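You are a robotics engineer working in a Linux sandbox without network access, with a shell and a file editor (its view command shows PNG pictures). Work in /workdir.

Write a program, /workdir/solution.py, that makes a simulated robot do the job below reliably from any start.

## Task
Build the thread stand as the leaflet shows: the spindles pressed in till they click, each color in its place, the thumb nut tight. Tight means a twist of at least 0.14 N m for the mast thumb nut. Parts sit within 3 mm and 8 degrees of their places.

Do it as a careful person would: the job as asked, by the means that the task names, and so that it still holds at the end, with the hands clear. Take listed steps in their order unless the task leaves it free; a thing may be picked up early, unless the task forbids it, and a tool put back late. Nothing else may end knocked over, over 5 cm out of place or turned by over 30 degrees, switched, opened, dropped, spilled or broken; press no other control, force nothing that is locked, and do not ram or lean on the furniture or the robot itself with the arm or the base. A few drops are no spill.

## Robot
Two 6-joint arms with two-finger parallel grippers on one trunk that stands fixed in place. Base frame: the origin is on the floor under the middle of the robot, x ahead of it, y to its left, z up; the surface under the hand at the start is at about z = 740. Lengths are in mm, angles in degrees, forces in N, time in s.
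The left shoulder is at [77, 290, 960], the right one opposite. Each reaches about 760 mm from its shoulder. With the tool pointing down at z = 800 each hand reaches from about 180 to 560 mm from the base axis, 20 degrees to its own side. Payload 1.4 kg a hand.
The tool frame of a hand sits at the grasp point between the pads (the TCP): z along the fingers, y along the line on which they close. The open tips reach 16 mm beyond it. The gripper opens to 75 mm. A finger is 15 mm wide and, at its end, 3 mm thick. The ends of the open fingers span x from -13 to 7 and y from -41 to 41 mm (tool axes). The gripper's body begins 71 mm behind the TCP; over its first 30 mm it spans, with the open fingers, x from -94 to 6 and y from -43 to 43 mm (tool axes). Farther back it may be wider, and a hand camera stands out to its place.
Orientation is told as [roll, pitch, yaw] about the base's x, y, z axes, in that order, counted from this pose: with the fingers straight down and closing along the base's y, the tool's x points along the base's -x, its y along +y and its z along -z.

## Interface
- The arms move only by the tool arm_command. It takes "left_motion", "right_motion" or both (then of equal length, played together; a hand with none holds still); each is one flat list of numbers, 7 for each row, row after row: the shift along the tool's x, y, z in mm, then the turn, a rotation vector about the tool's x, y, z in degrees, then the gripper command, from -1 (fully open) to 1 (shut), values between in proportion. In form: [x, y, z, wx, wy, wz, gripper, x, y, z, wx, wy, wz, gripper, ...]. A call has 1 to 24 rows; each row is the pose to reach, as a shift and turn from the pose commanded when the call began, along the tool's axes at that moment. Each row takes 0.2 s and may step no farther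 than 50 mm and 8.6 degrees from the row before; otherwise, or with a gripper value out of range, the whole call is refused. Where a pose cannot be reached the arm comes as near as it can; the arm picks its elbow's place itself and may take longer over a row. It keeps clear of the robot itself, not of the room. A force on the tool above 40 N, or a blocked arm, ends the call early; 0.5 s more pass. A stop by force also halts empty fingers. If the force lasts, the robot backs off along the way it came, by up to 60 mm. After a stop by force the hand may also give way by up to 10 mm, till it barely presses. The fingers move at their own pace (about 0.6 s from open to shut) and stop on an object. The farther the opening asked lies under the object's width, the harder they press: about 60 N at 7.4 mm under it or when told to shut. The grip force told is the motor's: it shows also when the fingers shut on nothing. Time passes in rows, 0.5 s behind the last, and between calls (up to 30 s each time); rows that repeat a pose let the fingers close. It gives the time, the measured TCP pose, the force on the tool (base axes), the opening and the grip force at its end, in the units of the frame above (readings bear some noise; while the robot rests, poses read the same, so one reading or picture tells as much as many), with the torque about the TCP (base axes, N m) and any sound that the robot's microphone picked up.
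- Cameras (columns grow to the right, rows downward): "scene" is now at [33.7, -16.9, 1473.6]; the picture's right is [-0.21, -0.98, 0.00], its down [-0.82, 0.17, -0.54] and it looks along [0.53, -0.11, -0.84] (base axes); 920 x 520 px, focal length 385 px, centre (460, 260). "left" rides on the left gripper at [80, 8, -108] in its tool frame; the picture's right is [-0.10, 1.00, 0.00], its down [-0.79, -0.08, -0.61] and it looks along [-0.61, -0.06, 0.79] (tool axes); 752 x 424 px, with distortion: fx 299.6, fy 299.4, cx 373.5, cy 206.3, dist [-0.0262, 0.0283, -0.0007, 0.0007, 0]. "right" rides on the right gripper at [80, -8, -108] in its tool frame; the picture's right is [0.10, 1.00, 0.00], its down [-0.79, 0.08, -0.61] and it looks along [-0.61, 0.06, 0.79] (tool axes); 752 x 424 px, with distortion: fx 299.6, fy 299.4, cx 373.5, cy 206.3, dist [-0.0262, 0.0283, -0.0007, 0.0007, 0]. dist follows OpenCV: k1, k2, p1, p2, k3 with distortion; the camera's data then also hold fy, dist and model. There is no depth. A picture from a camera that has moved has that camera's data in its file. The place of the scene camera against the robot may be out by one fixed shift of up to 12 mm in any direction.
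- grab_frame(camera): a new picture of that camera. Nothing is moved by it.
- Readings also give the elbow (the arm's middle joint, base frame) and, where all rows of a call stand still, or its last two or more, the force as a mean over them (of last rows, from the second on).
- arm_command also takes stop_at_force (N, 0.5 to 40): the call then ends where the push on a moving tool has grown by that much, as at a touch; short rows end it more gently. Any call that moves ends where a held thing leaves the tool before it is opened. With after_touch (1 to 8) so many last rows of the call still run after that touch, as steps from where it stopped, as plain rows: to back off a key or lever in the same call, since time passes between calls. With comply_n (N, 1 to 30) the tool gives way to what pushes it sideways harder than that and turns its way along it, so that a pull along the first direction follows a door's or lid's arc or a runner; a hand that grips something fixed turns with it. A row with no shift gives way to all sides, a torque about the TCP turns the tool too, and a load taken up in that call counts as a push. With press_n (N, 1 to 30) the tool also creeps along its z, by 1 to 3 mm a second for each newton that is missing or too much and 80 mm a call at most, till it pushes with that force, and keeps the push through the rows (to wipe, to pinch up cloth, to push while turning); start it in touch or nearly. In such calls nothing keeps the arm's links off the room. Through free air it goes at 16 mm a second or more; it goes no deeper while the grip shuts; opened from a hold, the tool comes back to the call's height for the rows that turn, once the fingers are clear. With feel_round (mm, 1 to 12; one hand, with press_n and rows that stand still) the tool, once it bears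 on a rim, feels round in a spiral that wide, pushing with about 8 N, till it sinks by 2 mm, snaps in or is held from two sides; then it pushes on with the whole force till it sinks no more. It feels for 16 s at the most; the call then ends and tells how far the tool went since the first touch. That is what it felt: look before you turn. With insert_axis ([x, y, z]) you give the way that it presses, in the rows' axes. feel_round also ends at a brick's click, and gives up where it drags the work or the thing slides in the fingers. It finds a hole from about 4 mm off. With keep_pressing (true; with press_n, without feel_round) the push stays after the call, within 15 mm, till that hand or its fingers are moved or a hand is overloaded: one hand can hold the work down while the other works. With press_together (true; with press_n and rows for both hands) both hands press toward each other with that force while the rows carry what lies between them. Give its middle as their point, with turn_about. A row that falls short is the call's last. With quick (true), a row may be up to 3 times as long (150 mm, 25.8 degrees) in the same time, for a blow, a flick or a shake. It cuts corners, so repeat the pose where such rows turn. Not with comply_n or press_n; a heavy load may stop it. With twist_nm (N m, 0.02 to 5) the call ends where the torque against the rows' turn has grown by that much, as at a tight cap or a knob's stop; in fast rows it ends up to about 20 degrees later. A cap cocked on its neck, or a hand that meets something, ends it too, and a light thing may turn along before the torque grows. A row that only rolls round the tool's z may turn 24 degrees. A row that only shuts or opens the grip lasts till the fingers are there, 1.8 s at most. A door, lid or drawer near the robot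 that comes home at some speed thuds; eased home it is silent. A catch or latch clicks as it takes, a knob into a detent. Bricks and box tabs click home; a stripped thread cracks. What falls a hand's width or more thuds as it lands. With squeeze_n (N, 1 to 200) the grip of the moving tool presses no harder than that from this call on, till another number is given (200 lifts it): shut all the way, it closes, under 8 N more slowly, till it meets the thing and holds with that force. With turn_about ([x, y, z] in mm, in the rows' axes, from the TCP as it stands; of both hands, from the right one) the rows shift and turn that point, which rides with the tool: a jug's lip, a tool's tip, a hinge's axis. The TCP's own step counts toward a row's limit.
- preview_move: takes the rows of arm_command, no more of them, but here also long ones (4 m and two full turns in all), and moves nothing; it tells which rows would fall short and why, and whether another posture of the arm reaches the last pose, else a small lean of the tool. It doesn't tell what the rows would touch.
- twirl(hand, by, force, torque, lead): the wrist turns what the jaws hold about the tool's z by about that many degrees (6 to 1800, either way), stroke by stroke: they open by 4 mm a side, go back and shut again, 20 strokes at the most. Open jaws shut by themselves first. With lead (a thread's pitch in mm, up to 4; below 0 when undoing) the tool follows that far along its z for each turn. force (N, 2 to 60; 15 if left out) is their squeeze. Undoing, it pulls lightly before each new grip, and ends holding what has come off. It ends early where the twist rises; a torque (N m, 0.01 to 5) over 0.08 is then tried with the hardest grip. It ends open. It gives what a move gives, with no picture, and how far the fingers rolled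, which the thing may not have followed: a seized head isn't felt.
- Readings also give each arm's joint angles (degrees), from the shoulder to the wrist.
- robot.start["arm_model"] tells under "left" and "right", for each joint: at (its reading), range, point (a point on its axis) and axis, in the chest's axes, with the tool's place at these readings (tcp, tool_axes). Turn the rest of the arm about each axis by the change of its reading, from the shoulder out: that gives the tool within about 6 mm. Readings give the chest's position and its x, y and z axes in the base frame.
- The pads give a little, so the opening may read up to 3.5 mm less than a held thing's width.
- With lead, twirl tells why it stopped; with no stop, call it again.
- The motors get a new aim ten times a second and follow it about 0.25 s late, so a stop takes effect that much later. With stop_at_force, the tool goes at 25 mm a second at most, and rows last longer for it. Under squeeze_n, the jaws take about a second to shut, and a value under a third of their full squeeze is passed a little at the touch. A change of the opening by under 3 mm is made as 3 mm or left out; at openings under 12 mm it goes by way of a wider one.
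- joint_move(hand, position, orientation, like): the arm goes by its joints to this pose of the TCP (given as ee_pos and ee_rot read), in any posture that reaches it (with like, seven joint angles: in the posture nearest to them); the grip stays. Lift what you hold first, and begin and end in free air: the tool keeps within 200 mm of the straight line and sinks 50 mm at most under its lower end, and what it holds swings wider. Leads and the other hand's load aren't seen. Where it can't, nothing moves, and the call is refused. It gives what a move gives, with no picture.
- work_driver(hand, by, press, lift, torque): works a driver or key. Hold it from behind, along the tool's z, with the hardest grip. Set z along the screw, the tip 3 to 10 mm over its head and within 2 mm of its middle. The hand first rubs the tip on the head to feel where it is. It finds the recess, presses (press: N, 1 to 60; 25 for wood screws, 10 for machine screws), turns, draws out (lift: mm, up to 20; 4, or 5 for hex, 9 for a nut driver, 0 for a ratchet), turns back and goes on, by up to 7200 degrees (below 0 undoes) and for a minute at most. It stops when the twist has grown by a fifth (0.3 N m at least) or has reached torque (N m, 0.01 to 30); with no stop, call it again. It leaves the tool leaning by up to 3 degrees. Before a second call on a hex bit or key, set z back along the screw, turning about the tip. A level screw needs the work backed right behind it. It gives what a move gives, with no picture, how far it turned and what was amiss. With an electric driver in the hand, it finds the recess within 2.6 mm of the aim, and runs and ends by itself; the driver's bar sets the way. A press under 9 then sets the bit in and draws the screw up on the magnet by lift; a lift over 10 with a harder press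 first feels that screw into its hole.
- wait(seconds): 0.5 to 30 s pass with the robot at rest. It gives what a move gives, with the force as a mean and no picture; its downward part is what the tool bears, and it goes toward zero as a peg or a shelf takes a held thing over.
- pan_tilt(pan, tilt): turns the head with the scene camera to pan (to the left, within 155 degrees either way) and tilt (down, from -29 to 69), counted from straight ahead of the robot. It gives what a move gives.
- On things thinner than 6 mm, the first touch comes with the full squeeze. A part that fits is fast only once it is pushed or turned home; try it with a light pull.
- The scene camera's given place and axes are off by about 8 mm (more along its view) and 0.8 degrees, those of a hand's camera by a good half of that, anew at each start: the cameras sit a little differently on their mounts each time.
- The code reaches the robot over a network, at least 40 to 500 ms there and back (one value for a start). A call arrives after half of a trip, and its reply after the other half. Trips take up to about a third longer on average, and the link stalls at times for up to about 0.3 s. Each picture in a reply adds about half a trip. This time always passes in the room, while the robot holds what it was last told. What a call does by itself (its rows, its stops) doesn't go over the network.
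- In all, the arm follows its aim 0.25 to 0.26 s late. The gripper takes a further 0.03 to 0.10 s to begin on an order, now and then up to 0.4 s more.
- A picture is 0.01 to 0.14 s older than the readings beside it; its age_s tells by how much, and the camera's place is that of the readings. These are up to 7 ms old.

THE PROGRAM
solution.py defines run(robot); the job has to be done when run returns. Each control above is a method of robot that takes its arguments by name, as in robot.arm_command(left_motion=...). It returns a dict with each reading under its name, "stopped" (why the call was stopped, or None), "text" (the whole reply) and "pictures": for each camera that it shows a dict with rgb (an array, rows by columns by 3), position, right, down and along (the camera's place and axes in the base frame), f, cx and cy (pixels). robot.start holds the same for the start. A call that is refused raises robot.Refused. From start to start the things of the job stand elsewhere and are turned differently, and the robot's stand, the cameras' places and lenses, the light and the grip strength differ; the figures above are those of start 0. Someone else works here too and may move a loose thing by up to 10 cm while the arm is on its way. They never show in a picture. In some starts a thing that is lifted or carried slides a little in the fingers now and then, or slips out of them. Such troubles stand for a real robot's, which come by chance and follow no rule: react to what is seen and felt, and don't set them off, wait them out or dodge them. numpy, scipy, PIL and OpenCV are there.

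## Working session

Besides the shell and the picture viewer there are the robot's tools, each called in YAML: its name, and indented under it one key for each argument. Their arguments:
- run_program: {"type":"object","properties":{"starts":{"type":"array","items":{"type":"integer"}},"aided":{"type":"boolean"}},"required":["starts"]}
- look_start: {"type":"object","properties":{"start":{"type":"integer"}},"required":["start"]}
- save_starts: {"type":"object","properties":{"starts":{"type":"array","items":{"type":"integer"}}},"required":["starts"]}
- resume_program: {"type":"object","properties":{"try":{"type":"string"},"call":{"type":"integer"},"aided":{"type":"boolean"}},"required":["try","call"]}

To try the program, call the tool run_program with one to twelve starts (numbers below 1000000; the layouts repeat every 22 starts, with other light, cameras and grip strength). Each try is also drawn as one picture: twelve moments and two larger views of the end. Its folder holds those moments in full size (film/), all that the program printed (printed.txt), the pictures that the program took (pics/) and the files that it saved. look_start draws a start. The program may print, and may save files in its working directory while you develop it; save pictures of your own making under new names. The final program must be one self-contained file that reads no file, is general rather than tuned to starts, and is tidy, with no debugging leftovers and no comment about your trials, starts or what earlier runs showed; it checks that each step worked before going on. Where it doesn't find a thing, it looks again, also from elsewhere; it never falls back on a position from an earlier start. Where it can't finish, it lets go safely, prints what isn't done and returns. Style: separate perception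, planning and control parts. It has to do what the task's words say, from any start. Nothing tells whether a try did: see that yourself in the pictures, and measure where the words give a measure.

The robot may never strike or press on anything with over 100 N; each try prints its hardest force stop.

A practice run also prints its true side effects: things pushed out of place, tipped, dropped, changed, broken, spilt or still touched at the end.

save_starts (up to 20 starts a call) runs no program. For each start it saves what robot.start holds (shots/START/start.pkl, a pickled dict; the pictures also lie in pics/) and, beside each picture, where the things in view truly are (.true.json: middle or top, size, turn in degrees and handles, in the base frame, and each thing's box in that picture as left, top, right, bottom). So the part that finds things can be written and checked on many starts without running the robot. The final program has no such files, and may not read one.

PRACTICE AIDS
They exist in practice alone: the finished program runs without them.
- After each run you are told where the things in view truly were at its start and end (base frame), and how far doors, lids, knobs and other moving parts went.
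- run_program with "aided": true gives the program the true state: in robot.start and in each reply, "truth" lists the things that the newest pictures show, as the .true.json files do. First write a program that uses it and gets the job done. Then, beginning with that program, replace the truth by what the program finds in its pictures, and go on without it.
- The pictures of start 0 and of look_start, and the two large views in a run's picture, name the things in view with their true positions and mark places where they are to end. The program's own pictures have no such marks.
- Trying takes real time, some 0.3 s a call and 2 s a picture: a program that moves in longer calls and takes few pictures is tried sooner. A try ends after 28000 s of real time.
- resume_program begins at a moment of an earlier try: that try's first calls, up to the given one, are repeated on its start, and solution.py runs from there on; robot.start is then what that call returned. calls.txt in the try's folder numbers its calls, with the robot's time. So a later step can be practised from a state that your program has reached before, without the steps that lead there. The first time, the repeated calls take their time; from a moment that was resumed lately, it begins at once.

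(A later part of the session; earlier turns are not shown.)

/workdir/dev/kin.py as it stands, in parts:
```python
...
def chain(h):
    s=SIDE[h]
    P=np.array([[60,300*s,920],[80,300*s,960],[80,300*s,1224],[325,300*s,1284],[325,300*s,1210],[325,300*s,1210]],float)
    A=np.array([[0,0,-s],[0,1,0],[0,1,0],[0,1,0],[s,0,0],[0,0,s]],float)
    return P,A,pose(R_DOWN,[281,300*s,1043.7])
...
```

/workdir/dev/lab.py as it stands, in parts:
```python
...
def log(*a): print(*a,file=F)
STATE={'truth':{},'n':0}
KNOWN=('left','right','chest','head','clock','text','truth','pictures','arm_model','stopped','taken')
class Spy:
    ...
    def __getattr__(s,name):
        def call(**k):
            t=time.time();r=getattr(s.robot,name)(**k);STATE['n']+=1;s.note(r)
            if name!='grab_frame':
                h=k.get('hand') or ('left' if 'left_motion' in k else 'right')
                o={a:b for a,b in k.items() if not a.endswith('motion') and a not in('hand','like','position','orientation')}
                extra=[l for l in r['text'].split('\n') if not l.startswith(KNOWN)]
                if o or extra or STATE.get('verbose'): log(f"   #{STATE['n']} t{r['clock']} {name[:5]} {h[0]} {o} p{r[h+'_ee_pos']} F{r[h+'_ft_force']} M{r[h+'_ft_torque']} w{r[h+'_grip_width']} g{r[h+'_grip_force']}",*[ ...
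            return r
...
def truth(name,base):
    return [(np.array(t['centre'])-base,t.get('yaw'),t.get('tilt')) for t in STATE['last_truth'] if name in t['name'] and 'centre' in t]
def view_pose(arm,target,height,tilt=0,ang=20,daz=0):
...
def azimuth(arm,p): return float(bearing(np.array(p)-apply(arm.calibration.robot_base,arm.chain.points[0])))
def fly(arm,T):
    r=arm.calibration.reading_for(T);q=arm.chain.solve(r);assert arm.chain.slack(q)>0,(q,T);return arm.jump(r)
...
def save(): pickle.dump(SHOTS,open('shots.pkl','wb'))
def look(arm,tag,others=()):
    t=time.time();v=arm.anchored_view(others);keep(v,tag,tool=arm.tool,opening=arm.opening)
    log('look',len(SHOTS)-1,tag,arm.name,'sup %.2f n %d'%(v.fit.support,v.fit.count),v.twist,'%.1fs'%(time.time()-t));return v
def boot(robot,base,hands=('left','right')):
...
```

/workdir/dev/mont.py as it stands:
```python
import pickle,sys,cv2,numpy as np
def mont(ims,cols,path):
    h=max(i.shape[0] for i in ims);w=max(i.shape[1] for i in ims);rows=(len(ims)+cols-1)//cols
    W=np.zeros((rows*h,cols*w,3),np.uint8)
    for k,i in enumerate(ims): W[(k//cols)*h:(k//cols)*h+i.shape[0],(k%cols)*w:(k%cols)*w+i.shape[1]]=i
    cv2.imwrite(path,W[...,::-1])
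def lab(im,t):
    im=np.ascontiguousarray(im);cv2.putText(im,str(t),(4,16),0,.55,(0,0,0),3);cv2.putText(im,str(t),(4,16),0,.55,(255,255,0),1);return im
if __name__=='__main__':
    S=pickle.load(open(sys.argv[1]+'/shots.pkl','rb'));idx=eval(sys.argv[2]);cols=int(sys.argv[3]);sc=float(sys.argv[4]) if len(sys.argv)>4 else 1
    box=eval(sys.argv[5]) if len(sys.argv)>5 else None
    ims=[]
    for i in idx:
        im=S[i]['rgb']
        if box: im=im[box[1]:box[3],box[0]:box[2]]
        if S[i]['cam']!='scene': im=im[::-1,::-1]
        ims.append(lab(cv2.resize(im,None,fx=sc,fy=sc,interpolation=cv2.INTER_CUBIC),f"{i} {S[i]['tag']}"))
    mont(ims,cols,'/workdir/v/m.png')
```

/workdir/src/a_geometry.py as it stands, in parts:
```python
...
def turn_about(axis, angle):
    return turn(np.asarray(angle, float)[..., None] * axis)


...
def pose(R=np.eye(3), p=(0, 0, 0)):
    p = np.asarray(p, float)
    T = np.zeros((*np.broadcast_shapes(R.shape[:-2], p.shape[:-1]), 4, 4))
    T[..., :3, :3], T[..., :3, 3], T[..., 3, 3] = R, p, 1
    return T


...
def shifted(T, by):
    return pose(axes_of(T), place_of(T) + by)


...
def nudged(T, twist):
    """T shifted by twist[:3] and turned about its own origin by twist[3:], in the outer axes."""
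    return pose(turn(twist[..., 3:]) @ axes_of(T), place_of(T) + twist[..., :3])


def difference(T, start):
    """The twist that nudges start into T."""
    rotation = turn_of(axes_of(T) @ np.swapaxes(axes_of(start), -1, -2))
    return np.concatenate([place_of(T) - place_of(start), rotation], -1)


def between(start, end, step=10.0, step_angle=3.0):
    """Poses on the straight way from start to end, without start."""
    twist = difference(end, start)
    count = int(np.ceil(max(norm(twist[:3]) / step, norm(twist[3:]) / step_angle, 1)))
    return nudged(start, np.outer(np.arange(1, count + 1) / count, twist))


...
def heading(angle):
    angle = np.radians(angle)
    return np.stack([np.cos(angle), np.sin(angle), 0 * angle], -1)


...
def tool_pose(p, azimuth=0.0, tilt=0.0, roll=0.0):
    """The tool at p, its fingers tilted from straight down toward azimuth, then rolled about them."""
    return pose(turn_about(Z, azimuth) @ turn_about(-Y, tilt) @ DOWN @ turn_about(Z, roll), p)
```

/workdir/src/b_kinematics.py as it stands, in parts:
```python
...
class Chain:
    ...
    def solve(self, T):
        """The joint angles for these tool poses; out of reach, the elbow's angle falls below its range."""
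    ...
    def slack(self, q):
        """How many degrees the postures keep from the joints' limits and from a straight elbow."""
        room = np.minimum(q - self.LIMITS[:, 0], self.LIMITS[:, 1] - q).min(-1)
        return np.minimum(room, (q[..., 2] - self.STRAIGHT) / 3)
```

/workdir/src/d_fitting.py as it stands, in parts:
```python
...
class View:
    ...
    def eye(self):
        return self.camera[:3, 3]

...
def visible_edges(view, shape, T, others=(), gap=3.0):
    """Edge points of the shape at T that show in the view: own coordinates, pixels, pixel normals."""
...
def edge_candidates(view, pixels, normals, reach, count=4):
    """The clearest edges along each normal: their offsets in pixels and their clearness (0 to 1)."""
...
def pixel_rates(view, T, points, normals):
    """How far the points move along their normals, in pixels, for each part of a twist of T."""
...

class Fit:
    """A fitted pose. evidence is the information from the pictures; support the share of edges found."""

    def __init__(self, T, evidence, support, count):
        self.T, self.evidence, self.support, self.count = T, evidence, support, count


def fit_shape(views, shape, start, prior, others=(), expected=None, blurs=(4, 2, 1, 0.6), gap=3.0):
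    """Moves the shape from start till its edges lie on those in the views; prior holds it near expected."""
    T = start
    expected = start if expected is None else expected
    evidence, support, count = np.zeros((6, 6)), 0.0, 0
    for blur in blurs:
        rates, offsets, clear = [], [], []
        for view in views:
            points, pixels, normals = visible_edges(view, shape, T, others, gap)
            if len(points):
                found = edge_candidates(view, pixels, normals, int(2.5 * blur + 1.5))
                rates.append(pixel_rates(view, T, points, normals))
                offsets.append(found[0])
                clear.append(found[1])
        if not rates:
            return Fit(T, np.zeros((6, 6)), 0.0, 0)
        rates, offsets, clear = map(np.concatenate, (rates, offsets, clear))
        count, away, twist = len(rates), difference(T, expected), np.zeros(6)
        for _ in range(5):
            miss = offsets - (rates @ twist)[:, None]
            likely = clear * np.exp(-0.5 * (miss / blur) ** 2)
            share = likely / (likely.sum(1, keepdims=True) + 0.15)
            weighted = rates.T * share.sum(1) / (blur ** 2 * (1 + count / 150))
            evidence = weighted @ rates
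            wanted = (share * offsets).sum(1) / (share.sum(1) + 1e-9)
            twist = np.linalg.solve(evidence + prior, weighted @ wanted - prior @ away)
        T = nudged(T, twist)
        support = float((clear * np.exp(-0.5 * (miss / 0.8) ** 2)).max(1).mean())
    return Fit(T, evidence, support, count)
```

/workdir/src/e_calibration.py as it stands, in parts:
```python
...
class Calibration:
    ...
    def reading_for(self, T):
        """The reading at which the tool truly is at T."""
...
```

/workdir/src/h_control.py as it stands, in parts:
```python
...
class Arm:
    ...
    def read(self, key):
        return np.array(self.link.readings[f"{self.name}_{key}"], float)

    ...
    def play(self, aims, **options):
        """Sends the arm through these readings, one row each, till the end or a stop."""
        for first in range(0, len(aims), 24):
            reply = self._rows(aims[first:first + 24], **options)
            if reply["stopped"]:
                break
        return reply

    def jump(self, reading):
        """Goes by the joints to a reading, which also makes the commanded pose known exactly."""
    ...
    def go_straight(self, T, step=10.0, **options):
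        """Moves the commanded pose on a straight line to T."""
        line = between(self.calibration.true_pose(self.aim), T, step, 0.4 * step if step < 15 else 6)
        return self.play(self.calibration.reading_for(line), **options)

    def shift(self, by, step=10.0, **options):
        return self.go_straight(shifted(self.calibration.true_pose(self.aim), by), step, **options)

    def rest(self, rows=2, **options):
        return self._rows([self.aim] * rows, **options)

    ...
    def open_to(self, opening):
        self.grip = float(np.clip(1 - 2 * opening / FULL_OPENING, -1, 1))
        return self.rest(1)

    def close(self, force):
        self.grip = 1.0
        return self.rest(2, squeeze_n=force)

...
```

```bash
cd /workdir; cut -c1-420 runs/009_start20/log.txt | sed 's/array//g; s/left joints allow[^]]*]//' | head -64; python3 dev/mont.py runs/009_start20 "[3,4,5,6,8,9,10,11,12]" 3 0.8
```

```text
mount [ 0.75  0.09  6.47 -0.39  0.07  0.17]
look 0 cal left sup 0.71 n 653 [-2.37 -2.72  0.73  0.08 -0.32  0.73] 2.1s
look 1 cal left sup 0.69 n 671 [0.61 1.21 0.06 0.18 0.2  0.11] 1.0s
look 2 cal left sup 0.71 n 600 [ 1.55  0.08 -1.13 -0.24 -0.2   0.14] 0.8s
   #11 t12.6 arm_c l {} p[200.4, 481.0, 998.7] F[-0.6, -0.1, 0.4] M[0.02, 0.02, 0.03] w40.0 g0.1
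   #12 t14.3 joint l {} p[425.2, 97.1, 892.2] F[-1.4, 0.9, 0.8] M[0.04, 0.0, -0.02] w40.0 g0.1
look 3 over spindle left sup 0.68 n 771 [-0.23 -1.22  2.61 -0.39 -0.31 -0.11] 1.1s
   #14 t16.8 arm_c l {} p[421.6, 99.3, 818.4] F[-2.8, 1.8, -0.2] M[-0.02, 0.03, -0.04] w40.0 g0.0
look 4 at spindle left sup 0.67 n 804 [-1.58 -1.02  0.64 -0.08  0.11 -0.06] 1.3s
miss [-1.52 -0.6   1.82 -0.13  0.   -0.03]
   #16 t18.4 arm_c l {'squeeze_n': 60} p[421.4, 98.5, 818.5] F[-1.2, -0.8, 0.1] M[-0.02, 0.01, -0.01] w6.8 g51.3
look 5 closed left sup 0.67 n 835 [ 0.47  0.72 -0.06  0.07 -0.05  0.04] 0.7s
   #18 t20.8 arm_c l {} p[420.0, 99.6, 853.3] F[-1.4, 0.9, -0.8] M[0.0, -0.03, -0.01] w6.8 g50.2
look 6 lifted left sup 0.66 n 825 [ 0.03  0.6  -0.21 -0.02 -0.12  0.05] 0.8s
truth [(([-31.5, 252. ,  46. ]), -90.0, 0), (([-31.5, 210. ,  46. ]), -90.0, 0), (([-33.5, 168. ,  81. ]), -90.0, 1)] [-33.36 169.8   50.45]
   #20 t22.3 arm_c l {} p[421.0, 99.8, 893.6] F[0.1, -0.8, -0.7] M[-0.01, 0.0, -0.01] w6.8 g50.7
   #21 t23.3 joint l {} p[428.6, 7.3, 902.7] F[-2.3, 1.9, -0.5] M[-0.04, 0.02, -0.02] w6.8 g51.1
   #22 t25.1 arm_c l {} p[428.6, 5.6, 845.9] F[0.0, -0.5, 0.7] M[0.05, 0.04, 0.01] w6.8 g51.4
look 7 over hole left sup 0.65 n 688 [ 1.44  0.37  0.63 -0.16 -0.27  0.09] 0.8s
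   #24 t26.3 arm_c l {} p[427.4, 5.9, 841.9] F[0.0, -0.2, -0.6] M[-0.01, 0.01, -0.01] w6.8 g50.8
   #25 t27.3 arm_c l {} p[427.4, 5.9, 841.9] F[-0.3, 0.5, -0.5] M[0.01, -0.02, 0.02] w6.8 g51.1
   #26 t28.3 arm_c l {} p[428.4, 5.0, 841.8] F[1.0, -0.3, 0.1] M[0.01, 0.02, -0.02] w6.8 g50.7
   #27 t29.3 arm_c l {} p[428.6, 5.3, 841.3] F[0.3, -0.8, 0.2] M[-0.01, 0.0, 0.02] w6.8 g51.1
   #28 t30.3 arm_c l {} p[428.3, 5.9, 840.9] F[0.7, -0.3, 1.0] M[0.03, 0.0, 0.0] w6.8 g50.8
look 8 over hole left sup 0.65 n 682 [-0.02  0.47 -0.55  0.1   0.02  0.09] 0.9s
truth [(([-31.5, 252. ,  46. ]), -90.0, 0), (([-31.5, 210. ,  46. ]), -90.0, 0), (([-25.5,  74. ,  67. ]), -99.0, 1)] [-25.23  75.43  37.12]
   #30 t32.1 arm_c l {'stop_at_force': 5} p[428.1, 5.7, 835.1] F[-0.9, 0.6, -0.4] M[-0.01, 0.01, 0.02] w6.8 g50.7
at [-25.54  75.27  31.34]
look 9 touch left sup 0.64 n 677 [ 0.18  0.33 -0.11  0.01  0.04 -0.01] 0.8s
   #32 t47.1 arm_c l {'press_n': 25, 'feel_round': 4, 'insert_axis': [np.float64(0.4966882787395594), np.float64(0.0013023833260717846), np.float64(0.8679280255645658)]} p[429.6, 5.6, 820.7] F[-0.7, -1.2, -3.6] M[-0.15, -0.22, 0.04] w6.8 g50.4 the left tool went since the first touch: [0.5, 0.1, -13.7] heard: snap
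at [-20.93  73.38  16.49]
look 10 felt left sup 0.65 n 691 [-0.08 -0.61  1.42 -0.04 -0.04 -0.05] 1.3s
truth [(([-31.5, 252. ,  46. ]), -90.0, 0), (([-31.5, 210. ,  46. ]), -90.0, 0), (([-24.5,  74. ,  48. ]), -98.0, 1)] [(([-0.5,  0. , 20. ]), -90.0, 0)]
   #34 t49.5 arm_c l {'stop_at_force': 32} p[429.7, 5.8, 819.9] F[-4.1, 3.8, 10.1] M[0.01, 0.0, -0.01] w6.8 g51.5
at [-20.83  72.94  17.18]
look 11 pushed left sup 0.64 n 691 [-0.23 -0.14  0.64 -0.02 -0.02 -0.02] 0.9s
truth [(([-31.5, 252. ,  46. ]), -90.0, 0), (([-31.5, 210. ,  46. ]), -90.0, 0), (([-25.5,  74. ,  48. ]), -98.0, 1)] [(([-0.5,  0. , 20. ]), -90.0, 0)]
   #36 t51.5 arm_c l {} p[429.2, 5.4, 820.9] F[0.4, -0.3, 0.4] M[-0.02, 0.06, -0.04] w39.7 g0.0
   #37 t53.9 arm_c l {} p[428.8, 5.7, 891.1] F[2.8, -1.4, -0.5] M[-0.05, -0.03, 0.01] w39.7 g0.1
look 12 end left sup 0.67 n 665 [ 1.04  1.06 -0.45  0.05 -0.    0.11] 0.8s
truth [(([-31.5, 252. ,  46. ]), -90.0, 0), (([-31.5, 210. ,  46. ]), -90.0, 0), (([-25.5,  75. ,  48. ]), -98.0, 0)] [(([-0.5,  0. , 20. ]), -90.0, 0)]
   #39 t54.8 arm_c l {} p[429.2, 6.2, 890.9] F[0.4, -0.4, -0.6] M[0.02, -0.03, 0.0] w39.7 g0.1
   #40 t55.8 joint l {} p[424.1, 140.2, 885.8] F[2.3, -0.8, 0.9] M[0.0, 0.02, 0.0] w39.7 g0.1
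look 13 over spindle left sup 0.67 n 803 [ 0.12  1.15 -0.23  0.04 -0.03  0.24] 0.7s
   #42 t58.0 arm_c l {} p[423.3, 139.9, 819.7] F[0.2, -0.3, -0.7] M[0.02, 0.0, 0.01] w39.7 g0.1
   #43 t59.0 arm_c l {} p[423.2, 140.0, 817.9] F[-0.7, -0.5, -0.2] M[0.04, 0.01, -0.02] w39.7 g0.0
   #44 t60.0 arm_c l {} p[422.4, 139.7, 817.0] F[-0.1, 0.0, -0.1] M[0.0, 0.01, -0.04] w39.7 g0.0
look 14 at spindle left sup 0.65 n 858 [ 0.15  0.3  -0.11 -0.06  0.04  0.01] 0.7s
miss [ 0.11 -0.38  0.54  0.01 -0.15 -0.17]
   #46 t61.5 arm_c l {'squeeze_n': 60} p[421.9, 140.0, 816.9] F[-0.3, 1.0, -0.5] M[-0.01, 0.0, 0.02] w6.5 g51.4
look 15 closed left sup 0.66 n 881 [-0.45 -0.44 -0.16 -0.01  0.02 -0.09] 0.8s
   #48 t63.9 arm_c l {} p[418.9, 141.2, 850.8] F[0.3, 0.0, -0.9] M[0.01, -0.01, 0.03] w6.5 g50.9
look 16 lifted left sup 0.67 n 864 [ 0.23  0.53 -0.01 -0.   -0.08  0.05] 0.7s
truth [(([-31.5, 252. ,  46. ]), -90.0, 0), (([-35.5, 211. ,  80. ]), -88.0, 1), (([-25.5,  75. ,  48. ]), -98.0, 0)] [-34.84 212.27  49.6 ]
   #50 t65.5 arm_c l {} p[419.7, 140.7, 890.7] F[-0.4, 0.2, -1.2] M[-0.01, 0.01, 0.0] w6.5 g50.8
   #51 t66.8 joint l {} p[428.6, -68.3, 901.4] F[0.1, -0.5, 0.8] M[-0.02, 0.03, 0.0] w6.5 g51.4
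   #52 t68.6 arm_c l {} p[429.3, -68.9, 844.5] F[-0.6, 0.7, 1.0] M[0.01, -0.02, 0.01] w6.5 g51.0
look 17 over hole left sup 0.64 n 605 [ 0.07 -0.09 -0.78  0.07  0.01  0.03] 0.8s
   #54 t69.7 arm_c l {} p[429.5, -69.2, 842.6] F[-0.4, 0.2, 0.3] M[0.04, 0.04, 0.0] w6.5 g50.7
   #55 t70.7 arm_c l {} p[428.5, -68.0, 840.4] F[-0.5, 0.7, 0.0] M[0.01, 0.01, 0.01] w6.5 g50.8
   #56 t71.7 arm_c l {} p[428.2, -68.2, 840.0] F[0.1, 0.3, -0.2] M[-0.02, 0.0, -0.01] w6.5 g51.7
   #57 t72.7 arm_c l {} p[429.6, -67.8, 839.9] F[-1.2, 0.7, -0.5] M[0.03, -0.01, 0.01] w6.5 g50.9
look 18 over hole left sup 0.67 n 568 [-0.24  0.27 -0.12  0.02  0.02 -0.01] 0.8s
truth [(([-31.5, 252. ,  46. ]), -90.0, 0), (([-26.5,   0. ,  68. ]), -107.0, 0), (([-25.5,  75. ,  48. ]), -98.0, 0)] [-25.51   0.86  37.24]
```

View /workdir/v/m.png

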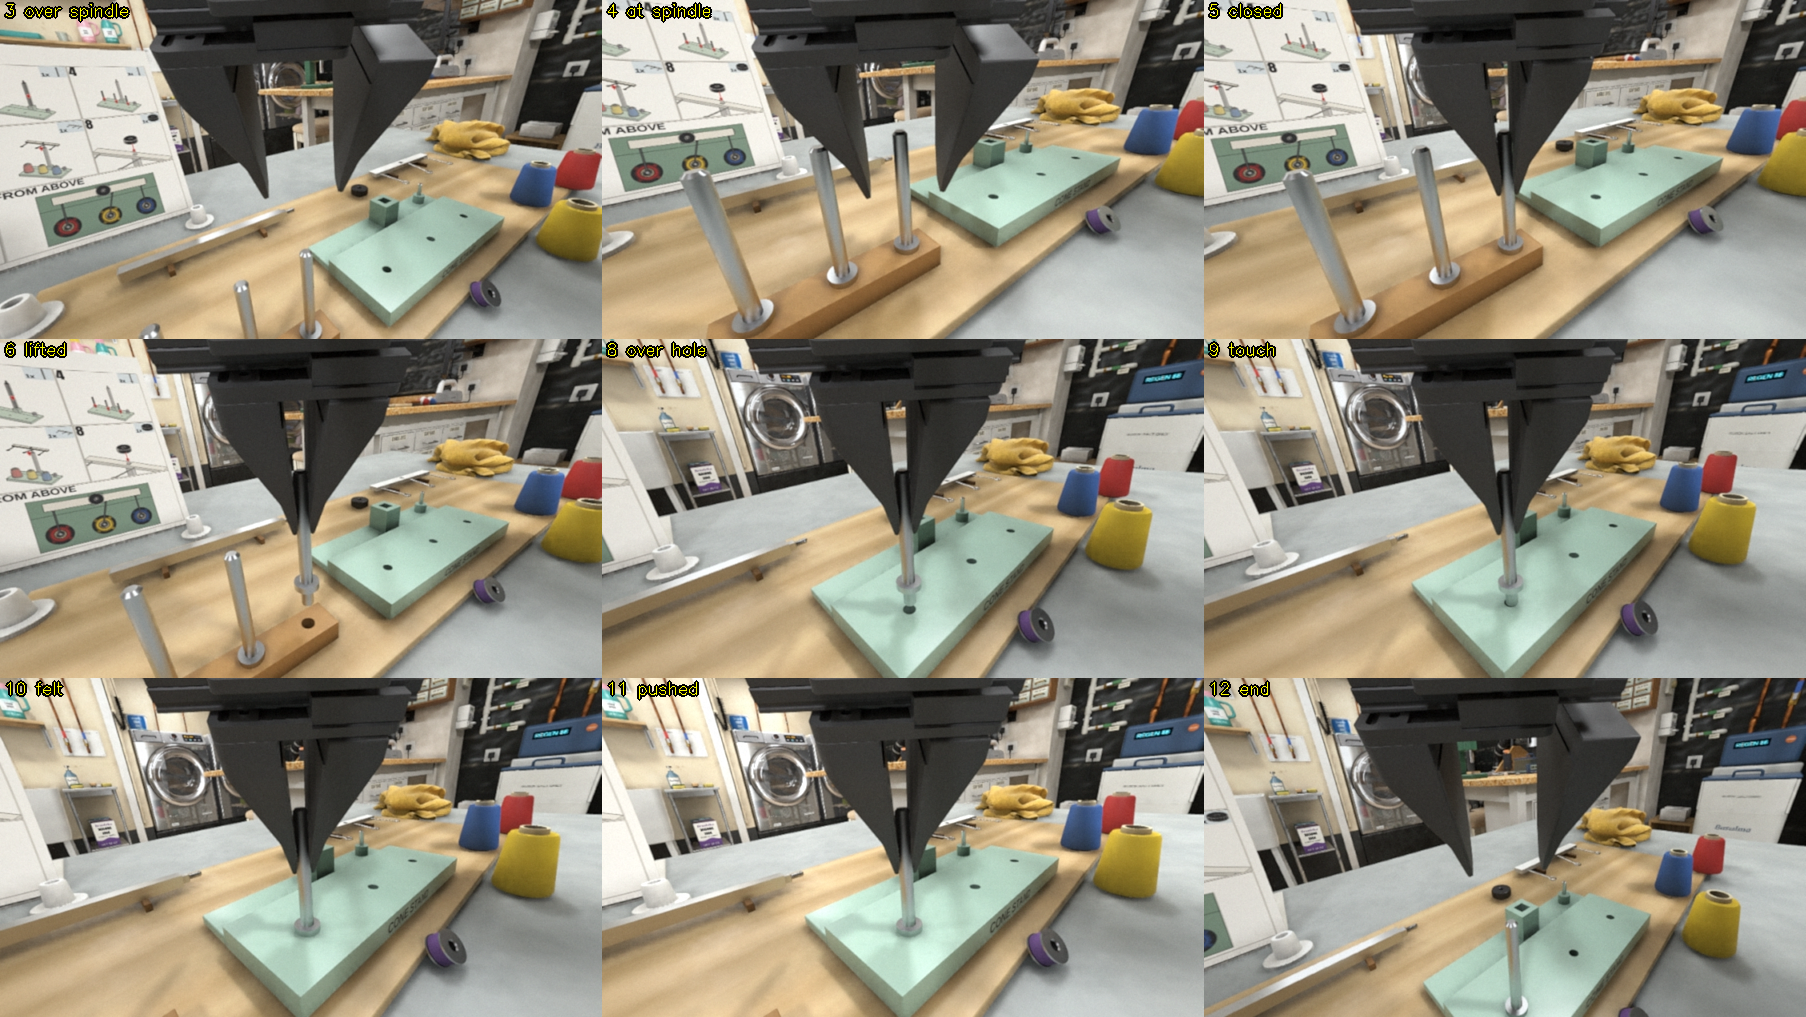

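```bash
cd /workdir; cut -c1-330 runs/009_start20/log.txt | sed 's/array//g; s/left joints allow[^]]*]//' | tail -n +65 | grep -v '^look'; python3 - <<'EOF'
p='/workdir/dev/lab.py';s=open(p).read()
s=s.replace("extra=[l for l in r['text'].split('\\n') if not l.startswith(KNOWN)]","extra=[l for l in r['text'].split('\\n') if not l.startswith(KNOWN)];o.pop('insert_axis',0)")
s=s.replace("return [(np.array(t['centre'])-base,t.get('yaw'),t.get('tilt')) for t in STATE['last_truth'] if name in t['name'] and 'centre' in t]","return ' '.join(f\"{t['name'][-6:]}{np.array(t['centre'])-base}y{t.get('yaw')}t{t.get('tilt')}\" for t in STATE['last_truth'] if name in t['name'] and 'centre' in t)")
open(p,'w').write(s)
EOF
cat > solution.py <<'EOF'
import sys;sys.path.insert(0,'/workdir/dev')
from lab import *
def run(robot):
  try:
    base=np.array([454.5,-70,751]);link,L,R=boot(robot,base)
    STATE['verbose']=1
    # mast: closing along x, tool leaning toward the stud (-y)
    best=None
    for lean in(0,10,20,30,40):
      for out in range(0,60,5):
        Rm=turn_about(-Y,out)@turn_about(-X,lean)@DOWN@turn_about(Z,90);Rm2=turn_about(-Y,out)@turn_about(-X,lean)@DOWN@turn_about(Z,-90)
        log(lean,out,[(a.name[0],round(float(a.chain.slack(a.chain.solve(a.calibration.reading_for(pose(r,(133.5,y,14)))))),1)) for a in(L,R) for r in(Rm,Rm2) for y in(230,150)])
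    R.open_to(0);G=tool_pose([0,-135,26],azimuth(R,[0,-135,0]),20);fly(R,shifted(G,70*Z));look(R,'');R.go_straight(G);look(R,'')
    for k in range(5): R.shift(8*Y,2,stop_at_force=15);look(R,'push base');log(truth('stand',base),truth('mast',base))
    R.shift(-30*Y);R.shift(80*Z)
    R.open_to(50);G=tool_pose([38.5,0,34],0,40);fly(R,shifted(G,60*Z));look(R,'');R.go_straight(G);R.close(60);R.rest(4);look(R,'socket')
    for k in range(4): R.shift(5*Z,2,stop_at_force=25);R.rest(4);look(R,'lift base');log(truth('stand',base),truth('mast',base))
    R.shift(-20*Z,2,stop_at_force=15);R.open_to(50);R.shift(60*Z)
  finally: save()
EOF
```

```text
   #59 t74.6 arm_c l {'stop_at_force': 5} p[429.7, -68.3, 833.8] F[-0.5, 0.7, -0.7] M[0.0, 0.02, 0.01] w6.5 g51.3
at [-25.44   0.31  31.25]
   #61 t93.0 arm_c l {'press_n': 25, 'feel_round': 4, 'insert_axis': [np.float64(0.4981372024024017), np.float64(0.003883796420758746), np.float64(0.8670895246213455)]} p[429.8, -68.9, 819.9] F[-1.9, 1.9, 9.4] M[0.11, 0.11, 0.01] w6.8 g51.1 the left tool went since the first touch: [0.1, -0.2, -0.3]
at [-23.    -1.65  16.83]
truth [(([-31.5, 252. ,  46. ]), -90.0, 0), (([-25.5,  -1. ,  49. ]), -106.0, 0), (([-25.5,  75. ,  48. ]), -98.0, 0)] [(([ 0.5,  0. , 20. ]), -90.0, 0)]
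   #63 t95.4 arm_c l {'stop_at_force': 32} p[430.1, -69.8, 817.8] F[-6.0, 4.5, 14.8] M[-0.1, -0.19, 0.03] w6.8 g51.0 heard: snap
at [-21.69  -3.49  16.78]
truth [(([-31.5, 252. ,  46. ]), -90.0, 0), (([-24.5,  -1. ,  48. ]), -104.0, 1), (([-25.5,  75. ,  48. ]), -98.0, 0)] [(([ 0.5,  0. , 20. ]), -90.0, 0)]
   #65 t96.5 arm_c l {} p[423.4, -62.4, 786.4] F[-1.1, 0.4, 6.6] M[0.14, -0.08, 0.05] w39.7 g0.0
   #66 t99.1 arm_c l {} p[424.1, -61.4, 862.9] F[-1.4, 1.0, -0.1] M[-0.05, -0.02, 0.01] w39.7 g0.1
truth [(([-31.5, 252. ,  46. ]), -90.0, 0), (([-25.5,   0. ,  48. ]), -104.0, 0), (([-25.5,  75. ,  48. ]), -98.0, 0)] [(([ 0.5,  0. , 20. ]), -90.0, 0)]
   #68 t100.3 arm_c l {} p[424.9, -62.0, 864.0] F[1.8, -0.7, -0.1] M[0.01, 0.04, -0.03] w0.0 g38.9
```

run_program:
  starts: [20]
  aided: true

```text
start 20: the program ran to its end; ended at 61 s after 57 calls; force stops 0; side effects: none; picture: runs/010_start20/film.png
truly, at the start (base frame, mm): cone holder middle [683.0, 125.0, 754.0], turned -2.0 degrees; red thread cone middle [382.0, -398.0, 780.0], turned 149.0 degrees; cone holder middle [586.0, 283.0, 765.0], turned 175.0 degrees; yellow thread cone middle [349.0, -203.0, 769.0], turned 85.0 degrees; cone holder middle [420.0, 267.0, 765.0], turned -51.0 degrees; blue thread cone middle [402.0, -287.0, 780.0], turned 139.0 degrees; square mast middle [588.0, 115.0, 765.0], turned 43.0 degrees; guide bar middle [577.0, -270.0, 763.0], turned -90.0 degrees; wound bobbin middle [369.0, -57.0, 751.0], turned -161.0 degrees; spindle middle [423.0, 182.0, 797.0], turned -90.0 degrees; spindle middle [423.0, 140.0, 797.0], turned -90.0 degrees; spindle middle [423.0, 98.0, 797.0], turned -90.0 degrees; mast thumb nut middle [578.0, -115.0, 758.0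], turned -90.0 degrees; thread stand base middle [454.0, -70.0, 771.0], turned -90.0 degrees; thread stand parts board middle [508.0, -70.0, 753.0], turned -90.0 degrees
truly, at the end (base frame, mm): cone holder middle [683.0, 125.0, 754.0], turned -2.0 degrees; red thread cone middle [382.0, -398.0, 780.0], turned 149.0 degrees; cone holder middle [586.0, 283.0, 765.0], turned 175.0 degrees; yellow thread cone middle [349.0, -203.0, 769.0], turned 85.0 degrees; cone holder middle [420.0, 267.0, 765.0], turned -51.0 degrees; blue thread cone middle [402.0, -287.0, 780.0], turned 139.0 degrees; square mast middle [588.0, 115.0, 765.0], turned 41.0 degrees; guide bar middle [577.0, -270.0, 763.0], turned -90.0 degrees; wound bobbin middle [369.0, -56.0, 751.0], turned -159.0 degrees; spindle middle [423.0, 182.0, 797.0], turned -90.0 degrees; spindle middle [423.0, 140.0, 797.0], turned -90.0 degrees; spindle middle [423.0, 98.0, 797.0], turned -90.0 degrees; mast thumb nut middle [578.0, -115.0, 758.0], turned -90.0 degrees; thread stand base middle [449.0, -72.0, 771.0], turned -91.0 degrees; thread stand parts board middle [508.0, -70.0, 753.0], turned -90.0 degrees; jar sealer middle [315.0, 730.0, 970.0], turned 0.0 degrees
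truly, parts that move: jar sealer pump slides from 0 (shut) to 40 (open) mm: -0 at the start, -0 to -0 on the way, -0 at the end
```

```bash
cd /workdir; cut -c1-250 runs/010_start20/log.txt | sed 's/array//g; s/[a-z]* joints allow[^]]*]//' | grep -v '^[1-4]0 '
```

```text
mount [ 0.9  -0.15  6.51 -0.46  0.01  0.09]
look 0 cal left sup 0.71 n 654 [-1.39 -2.74  0.97  0.02 -0.31  0.81] 2.1s
look 1 cal left sup 0.68 n 668 [1.07 1.58 0.89 0.17 0.1  0.08] 1.2s
look 2 cal left sup 0.71 n 606 [ 0.04 -2.3  -0.67 -0.22 -0.2  -0.23] 0.9s
mount [-3.2  -1.51  5.61  0.01 -0.06  0.15]
look 3 cal right sup 0.75 n 784 [ 1.99 -4.15 -2.32 -1.69  2.13  2.06] 2.1s
look 4 cal right sup 0.69 n 847 [-0.8   0.06 -1.05 -0.19  0.09  0.02] 1.1s
look 5 cal right sup 0.66 n 700 [ 1.05 -0.87  0.64  0.06  0.07 -0.3 ] 1.2s
0 0 [('l', -26.8), ('l', -58.2), ('l', -5.4), ('l', -24.8), ('r', -131.9), ('r', -85.0), ('r', -189.7), ('r', -136.3)]
0 5 [('l', -6.9), ('l', -39.5), ('l', 10.2), ('l', -5.6), ('r', -115.7), ('r', -67.5), ('r', -174.8), ('r', -120.3)]
0 10 [('l', 9.2), ('l', -20.9), ('l', 15.0), ('l', 9.4), ('r', -99.7), ('r', -50.2), ('r', -160.2), ('r', -104.4)]
0 15 [('l', 14.1), ('l', -4.8), ('l', 17.8), ('l', 9.2), ('r', -84.0), ('r', -33.3), ('r', -145.9), ('r', -88.9)]
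0 20 [('l', 17.7), ('l', 10.0), ('l', 17.8), ('l', 9.2), ('r', -68.8), ('r', -16.7), ('r', -132.0), ('r', -73.7)]
0 25 [('l', 20.6), ('l', 14.2), ('l', 17.8), ('l', 9.4), ('r', -54.0), ('r', -7.9), ('r', -118.5), ('r', -59.1)]
0 30 [('l', 23.0), ('l', 17.3), ('l', 18.0), ('l', 9.7), ('r', -39.8), ('r', -7.5), ('r', -105.6), ('r', -45.0)]
0 35 [('l', 25.2), ('l', 19.9), ('l', 18.3), ('l', 10.1), ('r', -26.3), ('r', -6.8), ('r', -93.3), ('r', -31.7)]
0 40 [('l', 27.0), ('l', 22.0), ('l', 18.7), ('l', 10.8), ('r', -13.6), ('r', -5.8), ('r', -81.6), ('r', -19.1)]
0 45 [('l', 28.6), ('l', 23.8), ('l', 19.2), ('l', 11.7), ('r', -10.0), ('r', -4.4), ('r', -70.8), ('r', -7.5)]
0 50 [('l', 29.9), ('l', 25.2), ('l', 19.8), ('l', 12.8), ('r', -8.1), ('r', -2.7), ('r', -60.8), ('r', 5.2)]
0 55 [('l', 30.9), ('l', 26.4), ('l', 20.6), ('l', 14.1), ('r', -5.8), ('r', -0.6), ('r', -51.8), ('r', 8.8)]
   #19 t21.4 arm_c r {} p[200.6, -480.2, 999.8] F[0.2, 1.1, -0.5] M[0.0, 0.0, 0.02] w0.0 g33.5
   #20 t22.9 joint r {} p[456.9, -201.8, 854.4] F[0.1, -0.1, 0.8] M[0.01, -0.06, 0.01] w0.0 g33.5
look 6  right sup 0.68 n 707 [ 0.29  1.81  0.55  0.04 -0.01  0.16] 1.1s
   #22 t25.3 arm_c r {} p[455.9, -201.6, 781.9] F[-1.0, -0.4, 0.4] M[-0.01, 0.01, -0.01] w0.0 g33.6
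look 7  right sup 0.70 n 606 [ 1.45 -1.35  0.27 -0.02  0.2  -0.09] 0.9s
   #24 t27.0 arm_c r {'stop_at_force': 15} p[455.1, -195.8, 780.6] F[-0.4, -0.6, 0.1] M[0.01, -0.02, 0.03] w0.0 g33.8
look 8 push base right sup 0.70 n 583 [ 0.49 -0.22  0.12  0.03 -0.03 -0.1 ] 0.7s
d base[-0.5  0.  20. ]y-90.0t0  board[53.5  0.   2. ]y-90.0t0 e mast[133.5 185.   14. ]y43.0t90 mb nut[123.5 -45.    7. ]y-90.0t0
   #26 t28.6 arm_c r {'stop_at_force': 15} p[456.1, -187.7, 781.3] F[-0.8, 0.4, 0.2] M[-0.01, -0.02, -0.01] w0.0 g33.4
look 9 push base right sup 0.71 n 554 [-0.1   0.09 -0.02  0.01  0.    0.01] 0.9s
d base[-0.5  0.  20. ]y-90.0t0  board[53.5  0.   2. ]y-90.0t0 e mast[133.5 185.   14. ]y43.0t90 mb nut[123.5 -45.    7. ]y-90.0t0
   #28 t30.1 arm_c r {'stop_at_force': 15} p[454.6, -179.9, 781.8] F[-0.7, -0.5, -0.6] M[-0.01, -0.04, 0.04] w0.0 g33.8
look 10 push base right sup 0.70 n 549 [ 0.23 -0.42  0.11 -0.05 -0.06 -0.04] 0.8s
d base[-0.5  0.  20. ]y-90.0t0  board[53.5  0.   2. ]y-90.0t0 e mast[133.5 185.   14. ]y43.0t90 mb nut[123.5 -45.    7. ]y-90.0t0
   #30 t31.7 arm_c r {'stop_at_force': 15} p[454.4, -178.6, 781.9] F[-1.5, -2.1, 1.4] M[0.0, 0.02, 0.03] w0.0 g33.3
look 11 push base right sup 0.70 n 538 [ 0.11 -0.79 -0.05 -0.14 -0.01 -0.03] 0.9s
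d base[-0.5  0.  20. ]y-90.0t0  board[53.5  0.   2. ]y-90.0t0 e mast[133.5 185.   14. ]y41.0t90 mb nut[123.5 -45.    7. ]y-90.0t0
   #32 t33.3 arm_c r {'stop_at_force': 15} p[454.1, -177.5, 781.8] F[-0.4, -3.1, 1.5] M[0.01, -0.01, -0.06] w0.0 g33.3
look 12 push base right sup 0.70 n 531 [ 0.15 -0.45  0.19 -0.08 -0.02 -0.08] 1.0s
d base[-0.5  0.  20. ]y-90.0t0  board[53.5  0.   2. ]y-90.0t0 e mast[133.5 185.   14. ]y40.0t90 mb nut[123.5 -45.    7. ]y-90.0t0
   #34 t34.7 arm_c r {} p[453.1, -192.0, 778.8] F[1.6, 0.4, -0.8] M[0.0, -0.01, 0.03] w0.0 g33.2
   #35 t36.9 arm_c r {} p[453.7, -196.4, 856.8] F[1.7, 1.0, -0.5] M[0.04, -0.02, 0.0] w0.0 g33.5
   #36 t37.9 arm_c r {} p[454.3, -196.1, 858.0] F[0.5, -0.2, 0.5] M[-0.01, -0.02, -0.03] w49.9 g0.1
   #37 t38.9 joint r {} p[487.2, -61.3, 852.0] F[-1.6, -0.7, 0.4] M[0.04, 0.02, 0.01] w49.9 g0.1
look 13  right sup 0.69 n 585 [-2.81  2.78 -0.36  0.45  0.42  0.91] 1.0s
   #39 t41.0 arm_c r {} p[492.1, -62.6, 793.0] F[0.6, -0.4, 1.4] M[0.0, 0.01, 0.03] w49.9 g0.1
   #40 t42.4 arm_c r {'squeeze_n': 60} p[492.4, -63.3, 793.4] F[-0.4, -1.1, -0.2] M[0.07, -0.06, 0.19] w26.0 g51.2
   #41 t43.8 arm_c r {} p[492.4, -63.3, 793.4] F[0.1, -1.1, -0.6] M[0.0, -0.05, 0.09] w26.0 g51.2
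look 14 socket right sup 0.58 n 569 [ 1.88 -0.22  0.41  0.2  -0.12 -0.  ] 1.1s
   #43 t45.2 arm_c r {'stop_at_force': 25} p[492.8, -62.6, 793.9] F[2.2, -0.7, -3.9] M[0.0, -0.1, 0.13] w26.0 g51.2
   #44 t46.6 arm_c r {} p[492.8, -63.4, 793.7] F[1.5, -0.2, -4.2] M[-0.06, -0.15, 0.08] w26.0 g50.7
look 15 lift base right sup 0.57 n 573 [-0.26 -0.03 -0.32 -0.02  0.04 -0.08] 1.1s
 board[53.5  0.   2. ]y-90.0t0 d base[-0.5  0.  20. ]y-90.0t0 e mast[133.5 185.   14. ]y46.0t90 mb nut[123.5 -45.    7. ]y-90.0t0
   #46 t48.0 arm_c r {'stop_at_force': 25} p[491.8, -62.6, 794.0] F[2.2, 1.4, -3.4] M[0.04, -0.2, 0.02] w26.0 g51.2
   #47 t49.4 arm_c r {} p[492.4, -63.8, 794.2] F[2.3, 1.4, -3.4] M[-0.08, -0.07, 0.02] w26.0 g50.9
look 16 lift base right sup 0.57 n 572 [ 0.54  0.44 -0.52  0.02  0.    0.02] 0.9s
 board[53.5  0.   2. ]y-90.0t0 d base[-0.5  0.  20. ]y-90.0t0 e mast[133.5 185.   14. ]y42.0t90 mb nut[123.5 -45.    7. ]y-90.0t0
   #49 t50.8 arm_c r {'stop_at_force': 25} p[492.3, -65.4, 794.9] F[3.0, 2.7, -4.6] M[-0.08, 0.01, -0.11] w26.0 g51.3
   #50 t52.2 arm_c r {} p[491.8, -64.2, 794.5] F[1.6, 0.9, -4.3] M[0.0, -0.1, -0.02] w26.0 g50.8
look 17 lift base right sup 0.57 n 570 [ 0.69  0.52 -0.17  0.01  0.04  0.07] 1.1s
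 board[53.5  0.   2. ]y-90.0t0 d base[-1.5 -1.  20. ]y-90.0t0 e mast[133.5 185.   14. ]y46.0t90 mb nut[123.5 -45.    7. ]y-90.0t0
   #52 t53.5 arm_c r {'stop_at_force': 25} p[488.4, -65.9, 794.9] F[2.1, -0.1, -4.7] M[0.12, -0.12, -0.05] w26.0 g50.8
   #53 t54.9 arm_c r {} p[488.4, -65.9, 794.8] F[2.2, 0.8, -4.6] M[0.17, -0.11, -0.08] w26.0 g50.8
look 18 lift base right sup 0.34 n 568 [ 2.02  1.61  0.35  0.05 -0.06  0.05] 0.8s
 board[53.5  0.   2. ]y-90.0t0 d base[-5.5 -2.  20. ]y-91.0t0 e mast[133.5 185.   14. ]y43.0t90 mb nut[123.5 -45.    7. ]y-90.0t0
   #55 t57.7 arm_c r {'stop_at_force': 15} p[488.1, -65.8, 793.0] F[-3.0, -1.2, 1.6] M[-0.07, 0.0, -0.18] w26.0 g51.1
   #56 t58.7 arm_c r {} p[491.7, -63.5, 794.6] F[1.1, 0.1, 1.4] M[-0.01, 0.02, -0.02] w49.9 g0.1
   #57 t60.8 arm_c r {} p[491.5, -65.2, 847.4] F[-1.8, -1.4, 0.0] M[0.01, 0.0, -0.04] w49.9 g0.0
```

```bash
cd /workdir; python3 - <<'EOF'
p='/workdir/src/d_fitting.py';s=open(p).read()
i=s.index('class Fit:')
s=s[:i]+'''class Fit:
    """Fitted numbers, with the pictures' evidence on them and, for each body, its pose and the share of edges found."""

    def __init__(self, values, evidence, poses, supports, counts):
        self.values, self.evidence, self.poses, self.supports, self.counts = values, evidence, poses, supports, counts
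        self.T, self.count = poses[0], sum(counts)
        self.support = np.dot(supports, counts) / max(self.count, 1)


def fit_bodies(views, bodies, values, prior, others=(), blurs=(4, 2, 1, 0.6), gap=3.0):
    """Changes the values till the bodies' edges lie on those in the views; the prior holds them near 0.

    A body is a shape, its pose when the values are 0, and the matrix that makes its twist of the values.
    """
    for blur in blurs:
        placed = [(shape, nudged(T, basis @ values)) for shape, T, basis in bodies]
        rates, offsets, clear, owners = [np.zeros((0, len(values)))], [np.zeros((0, 4))], [np.zeros((0, 4))], []
        for view in views:
            for i, (shape, T) in enumerate(placed):
                points, pixels, normals = visible_edges(view, shape, T, [*others, *placed[:i], *placed[i + 1:]], gap)
                if len(points):
                    found = edge_candidates(view, pixels, normals, int(2.5 * blur + 1.5))
                    rates.append(pixel_rates(view, T, points, normals) @ bodies[i][2])
                    offsets.append(found[0])
                    clear.append(found[1])
                    owners += [i] * len(points)
        rates, offsets, clear = map(np.concatenate, (rates, offsets, clear))
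        change = np.zeros(len(values))
        for _ in range(5):
            miss = offsets - (rates @ change)[:, None]
            likely = clear * np.exp(-0.5 * (miss / blur) ** 2)
            share = likely / (likely.sum(1, keepdims=True) + 0.15)
            weighted = rates.T * share.sum(1) / (blur ** 2 * (1 + len(rates) / 150))
            evidence = weighted @ rates
            wanted = (share * offsets).sum(1) / (share.sum(1) + 1e-9)
            change = np.linalg.solve(evidence + prior, weighted @ wanted - prior @ values)
        values = values + change
    found = (clear * np.exp(-0.5 * (miss / 0.8) ** 2)).max(1)
    owners = np.array(owners, int)
    counts = np.bincount(owners, minlength=len(bodies))
    supports = np.bincount(owners, found, len(bodies)) / np.maximum(counts, 1)
    return Fit(values, evidence, [nudged(T, basis @ values) for _, T, basis in bodies], supports, counts)


def fit_shape(views, shape, start, prior, others=(), expected=None, blurs=(4, 2, 1, 0.6), gap=3.0):
    """Fits one shape from start on; the prior holds it near the expected pose."""
    expected = start if expected is None else expected
    return fit_bodies(views, [(shape, expected, np.eye(6))], difference(start, expected), prior, others, blurs, gap)
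'''
open(p,'w').write(s)
EOF
cat > solution.py <<'EOF'
import sys;sys.path.insert(0,'/workdir/dev')
from lab import *
def run(robot):
  try:
    base=np.array([454.5,-70,751]);link,L,R=boot(robot,base)
    def tour(a,name,p,top):
        p=np.array(p,float)-base
        for tilt,daz,back in((10,0,0),(30,25,0),(30,-25,0),(48,0,10),(45,30,10),(45,-30,10)):
            T=tool_pose([*p[:2],top+28],azimuth(a,p)+daz,tilt);T=shifted(T,-back*heading(azimuth(a,p)+daz))
            if a.chain.slack(a.chain.solve(a.calibration.reading_for(shifted(T,40*Z))))<1: continue
            fly(a,shifted(T,40*Z));a.go_straight(T,20,stop_at_force=10);look(a,name);a.shift(40*Z,20)
    fly(R,tool_pose([-50,-200,160],0,20));tour(R,'cone',[402,-287,780],58);tour(R,'bobbin',[369,-57,751],25);tour(R,'nut',[578,-115,758],15);tour(R,'bar',[600,-270,763],16)
    R.jump(tool_pose([200,-480,1000],-40))
    fly(L,tool_pose([0,250,190],0,30));tour(L,'holder',[586,283,765],29);tour(L,'stud',[588,20,765],20);tour(L,'foot',[588,205,765],20)
    L.jump(tool_pose([200,480,1000],40))
    # stiffness: press closed fingertips on the table and push in several directions
    data=[]
    for p,az,tilt in(((-170,-60,10),30,0),((100,-120,20),20,35),((100,-120,20),-30,20)):
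        R.open_to(0);T=tool_pose(p,az,tilt);fly(R,shifted(T,80*Z));R.go_straight(T);R.rest(5);a0=R.aim
        for d in([0,0,0],[0,0,-15],[0,0,-30],[0,10,-30],[0,-10,-30],[10,0,-30],[-10,0,-30],[0,0,-45],[0,0,-45],[0,0,-45],[0,0,-15],[0,0,0]):
            R.play(between(R.aim,shifted(a0,d),5));R.rest(5);data.append((R.aim,R.reading,R.read('mean force'),R.read('ft_torque'),link.readings['clock']))
        R.play(between(R.aim,shifted(a0,-25*Z),5));STATE['verbose']=1;R.rest(2);R.jump(R.reading);R.rest(3);R.shift(80*Z,20);STATE['verbose']=0
    pickle.dump(data,open('stiff.pkl','wb'))
  finally: save()
EOF
```

```text
(no output)
```

run_program:
  starts: [20]
  aided: true

```text
start 20: the program ran to its end; ended at 321 s after 261 calls; force stops 0; side effects: none; picture: runs/011_start20/film.png
truly, at the start (base frame, mm): cone holder middle [683.0, 125.0, 754.0], turned -2.0 degrees; red thread cone middle [382.0, -398.0, 780.0], turned 149.0 degrees; cone holder middle [586.0, 283.0, 765.0], turned 175.0 degrees; yellow thread cone middle [349.0, -203.0, 769.0], turned 85.0 degrees; cone holder middle [420.0, 267.0, 765.0], turned -51.0 degrees; blue thread cone middle [402.0, -287.0, 780.0], turned 139.0 degrees; square mast middle [588.0, 115.0, 765.0], turned 43.0 degrees; guide bar middle [577.0, -270.0, 763.0], turned -90.0 degrees; wound bobbin middle [369.0, -57.0, 751.0], turned -161.0 degrees; spindle middle [423.0, 182.0, 797.0], turned -90.0 degrees; spindle middle [423.0, 140.0, 797.0], turned -90.0 degrees; spindle middle [423.0, 98.0, 797.0], turned -90.0 degrees; mast thumb nut middle [578.0, -115.0, 758.0], turned -90.0 degrees; thread stand base middle [454.0, -70.0, 771.0], turned -90.0 degrees; thread stand parts board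 middle [508.0, -70.0, 753.0], turned -90.0 degrees
truly, at the end (base frame, mm): cone holder middle [683.0, 125.0, 754.0], turned -2.0 degrees; red thread cone middle [382.0, -398.0, 780.0], turned 149.0 degrees; cone holder middle [586.0, 283.0, 765.0], turned 175.0 degrees; yellow thread cone middle [349.0, -203.0, 769.0], turned 85.0 degrees; cone holder middle [420.0, 267.0, 765.0], turned -51.0 degrees; blue thread cone middle [402.0, -287.0, 780.0], turned 139.0 degrees; square mast middle [588.0, 115.0, 765.0], turned 43.0 degrees; guide bar middle [579.0, -275.0, 763.0], turned -88.0 degrees; wound bobbin middle [369.0, -56.0, 751.0], turned -158.0 degrees; spindle middle [423.0, 182.0, 797.0], turned -90.0 degrees; spindle middle [423.0, 140.0, 797.0], turned -90.0 degrees; spindle middle [423.0, 98.0, 797.0], turned -90.0 degrees; mast thumb nut middle [578.0, -115.0, 758.0], turned -90.0 degrees; thread stand parts board middle [508.0, -70.0, 753.0], turned -90.0 degrees; thread stand base middle [455.0, -70.0, 771.0], turned -90.0 degrees; jar sealer middle [315.0, 730.0, 970.0], turned 0.0 degrees
truly, parts that move: jar sealer pump slides from 0 (shut) to 40 (open) mm: -0 at the start, -0 to -0 on the way, -0 at the end; jar sealer head slides from 0 (shut) to 36 (open) mm: 0.2 at the start, 0.2 to 0.2 on the way, 0.2 at the end
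```

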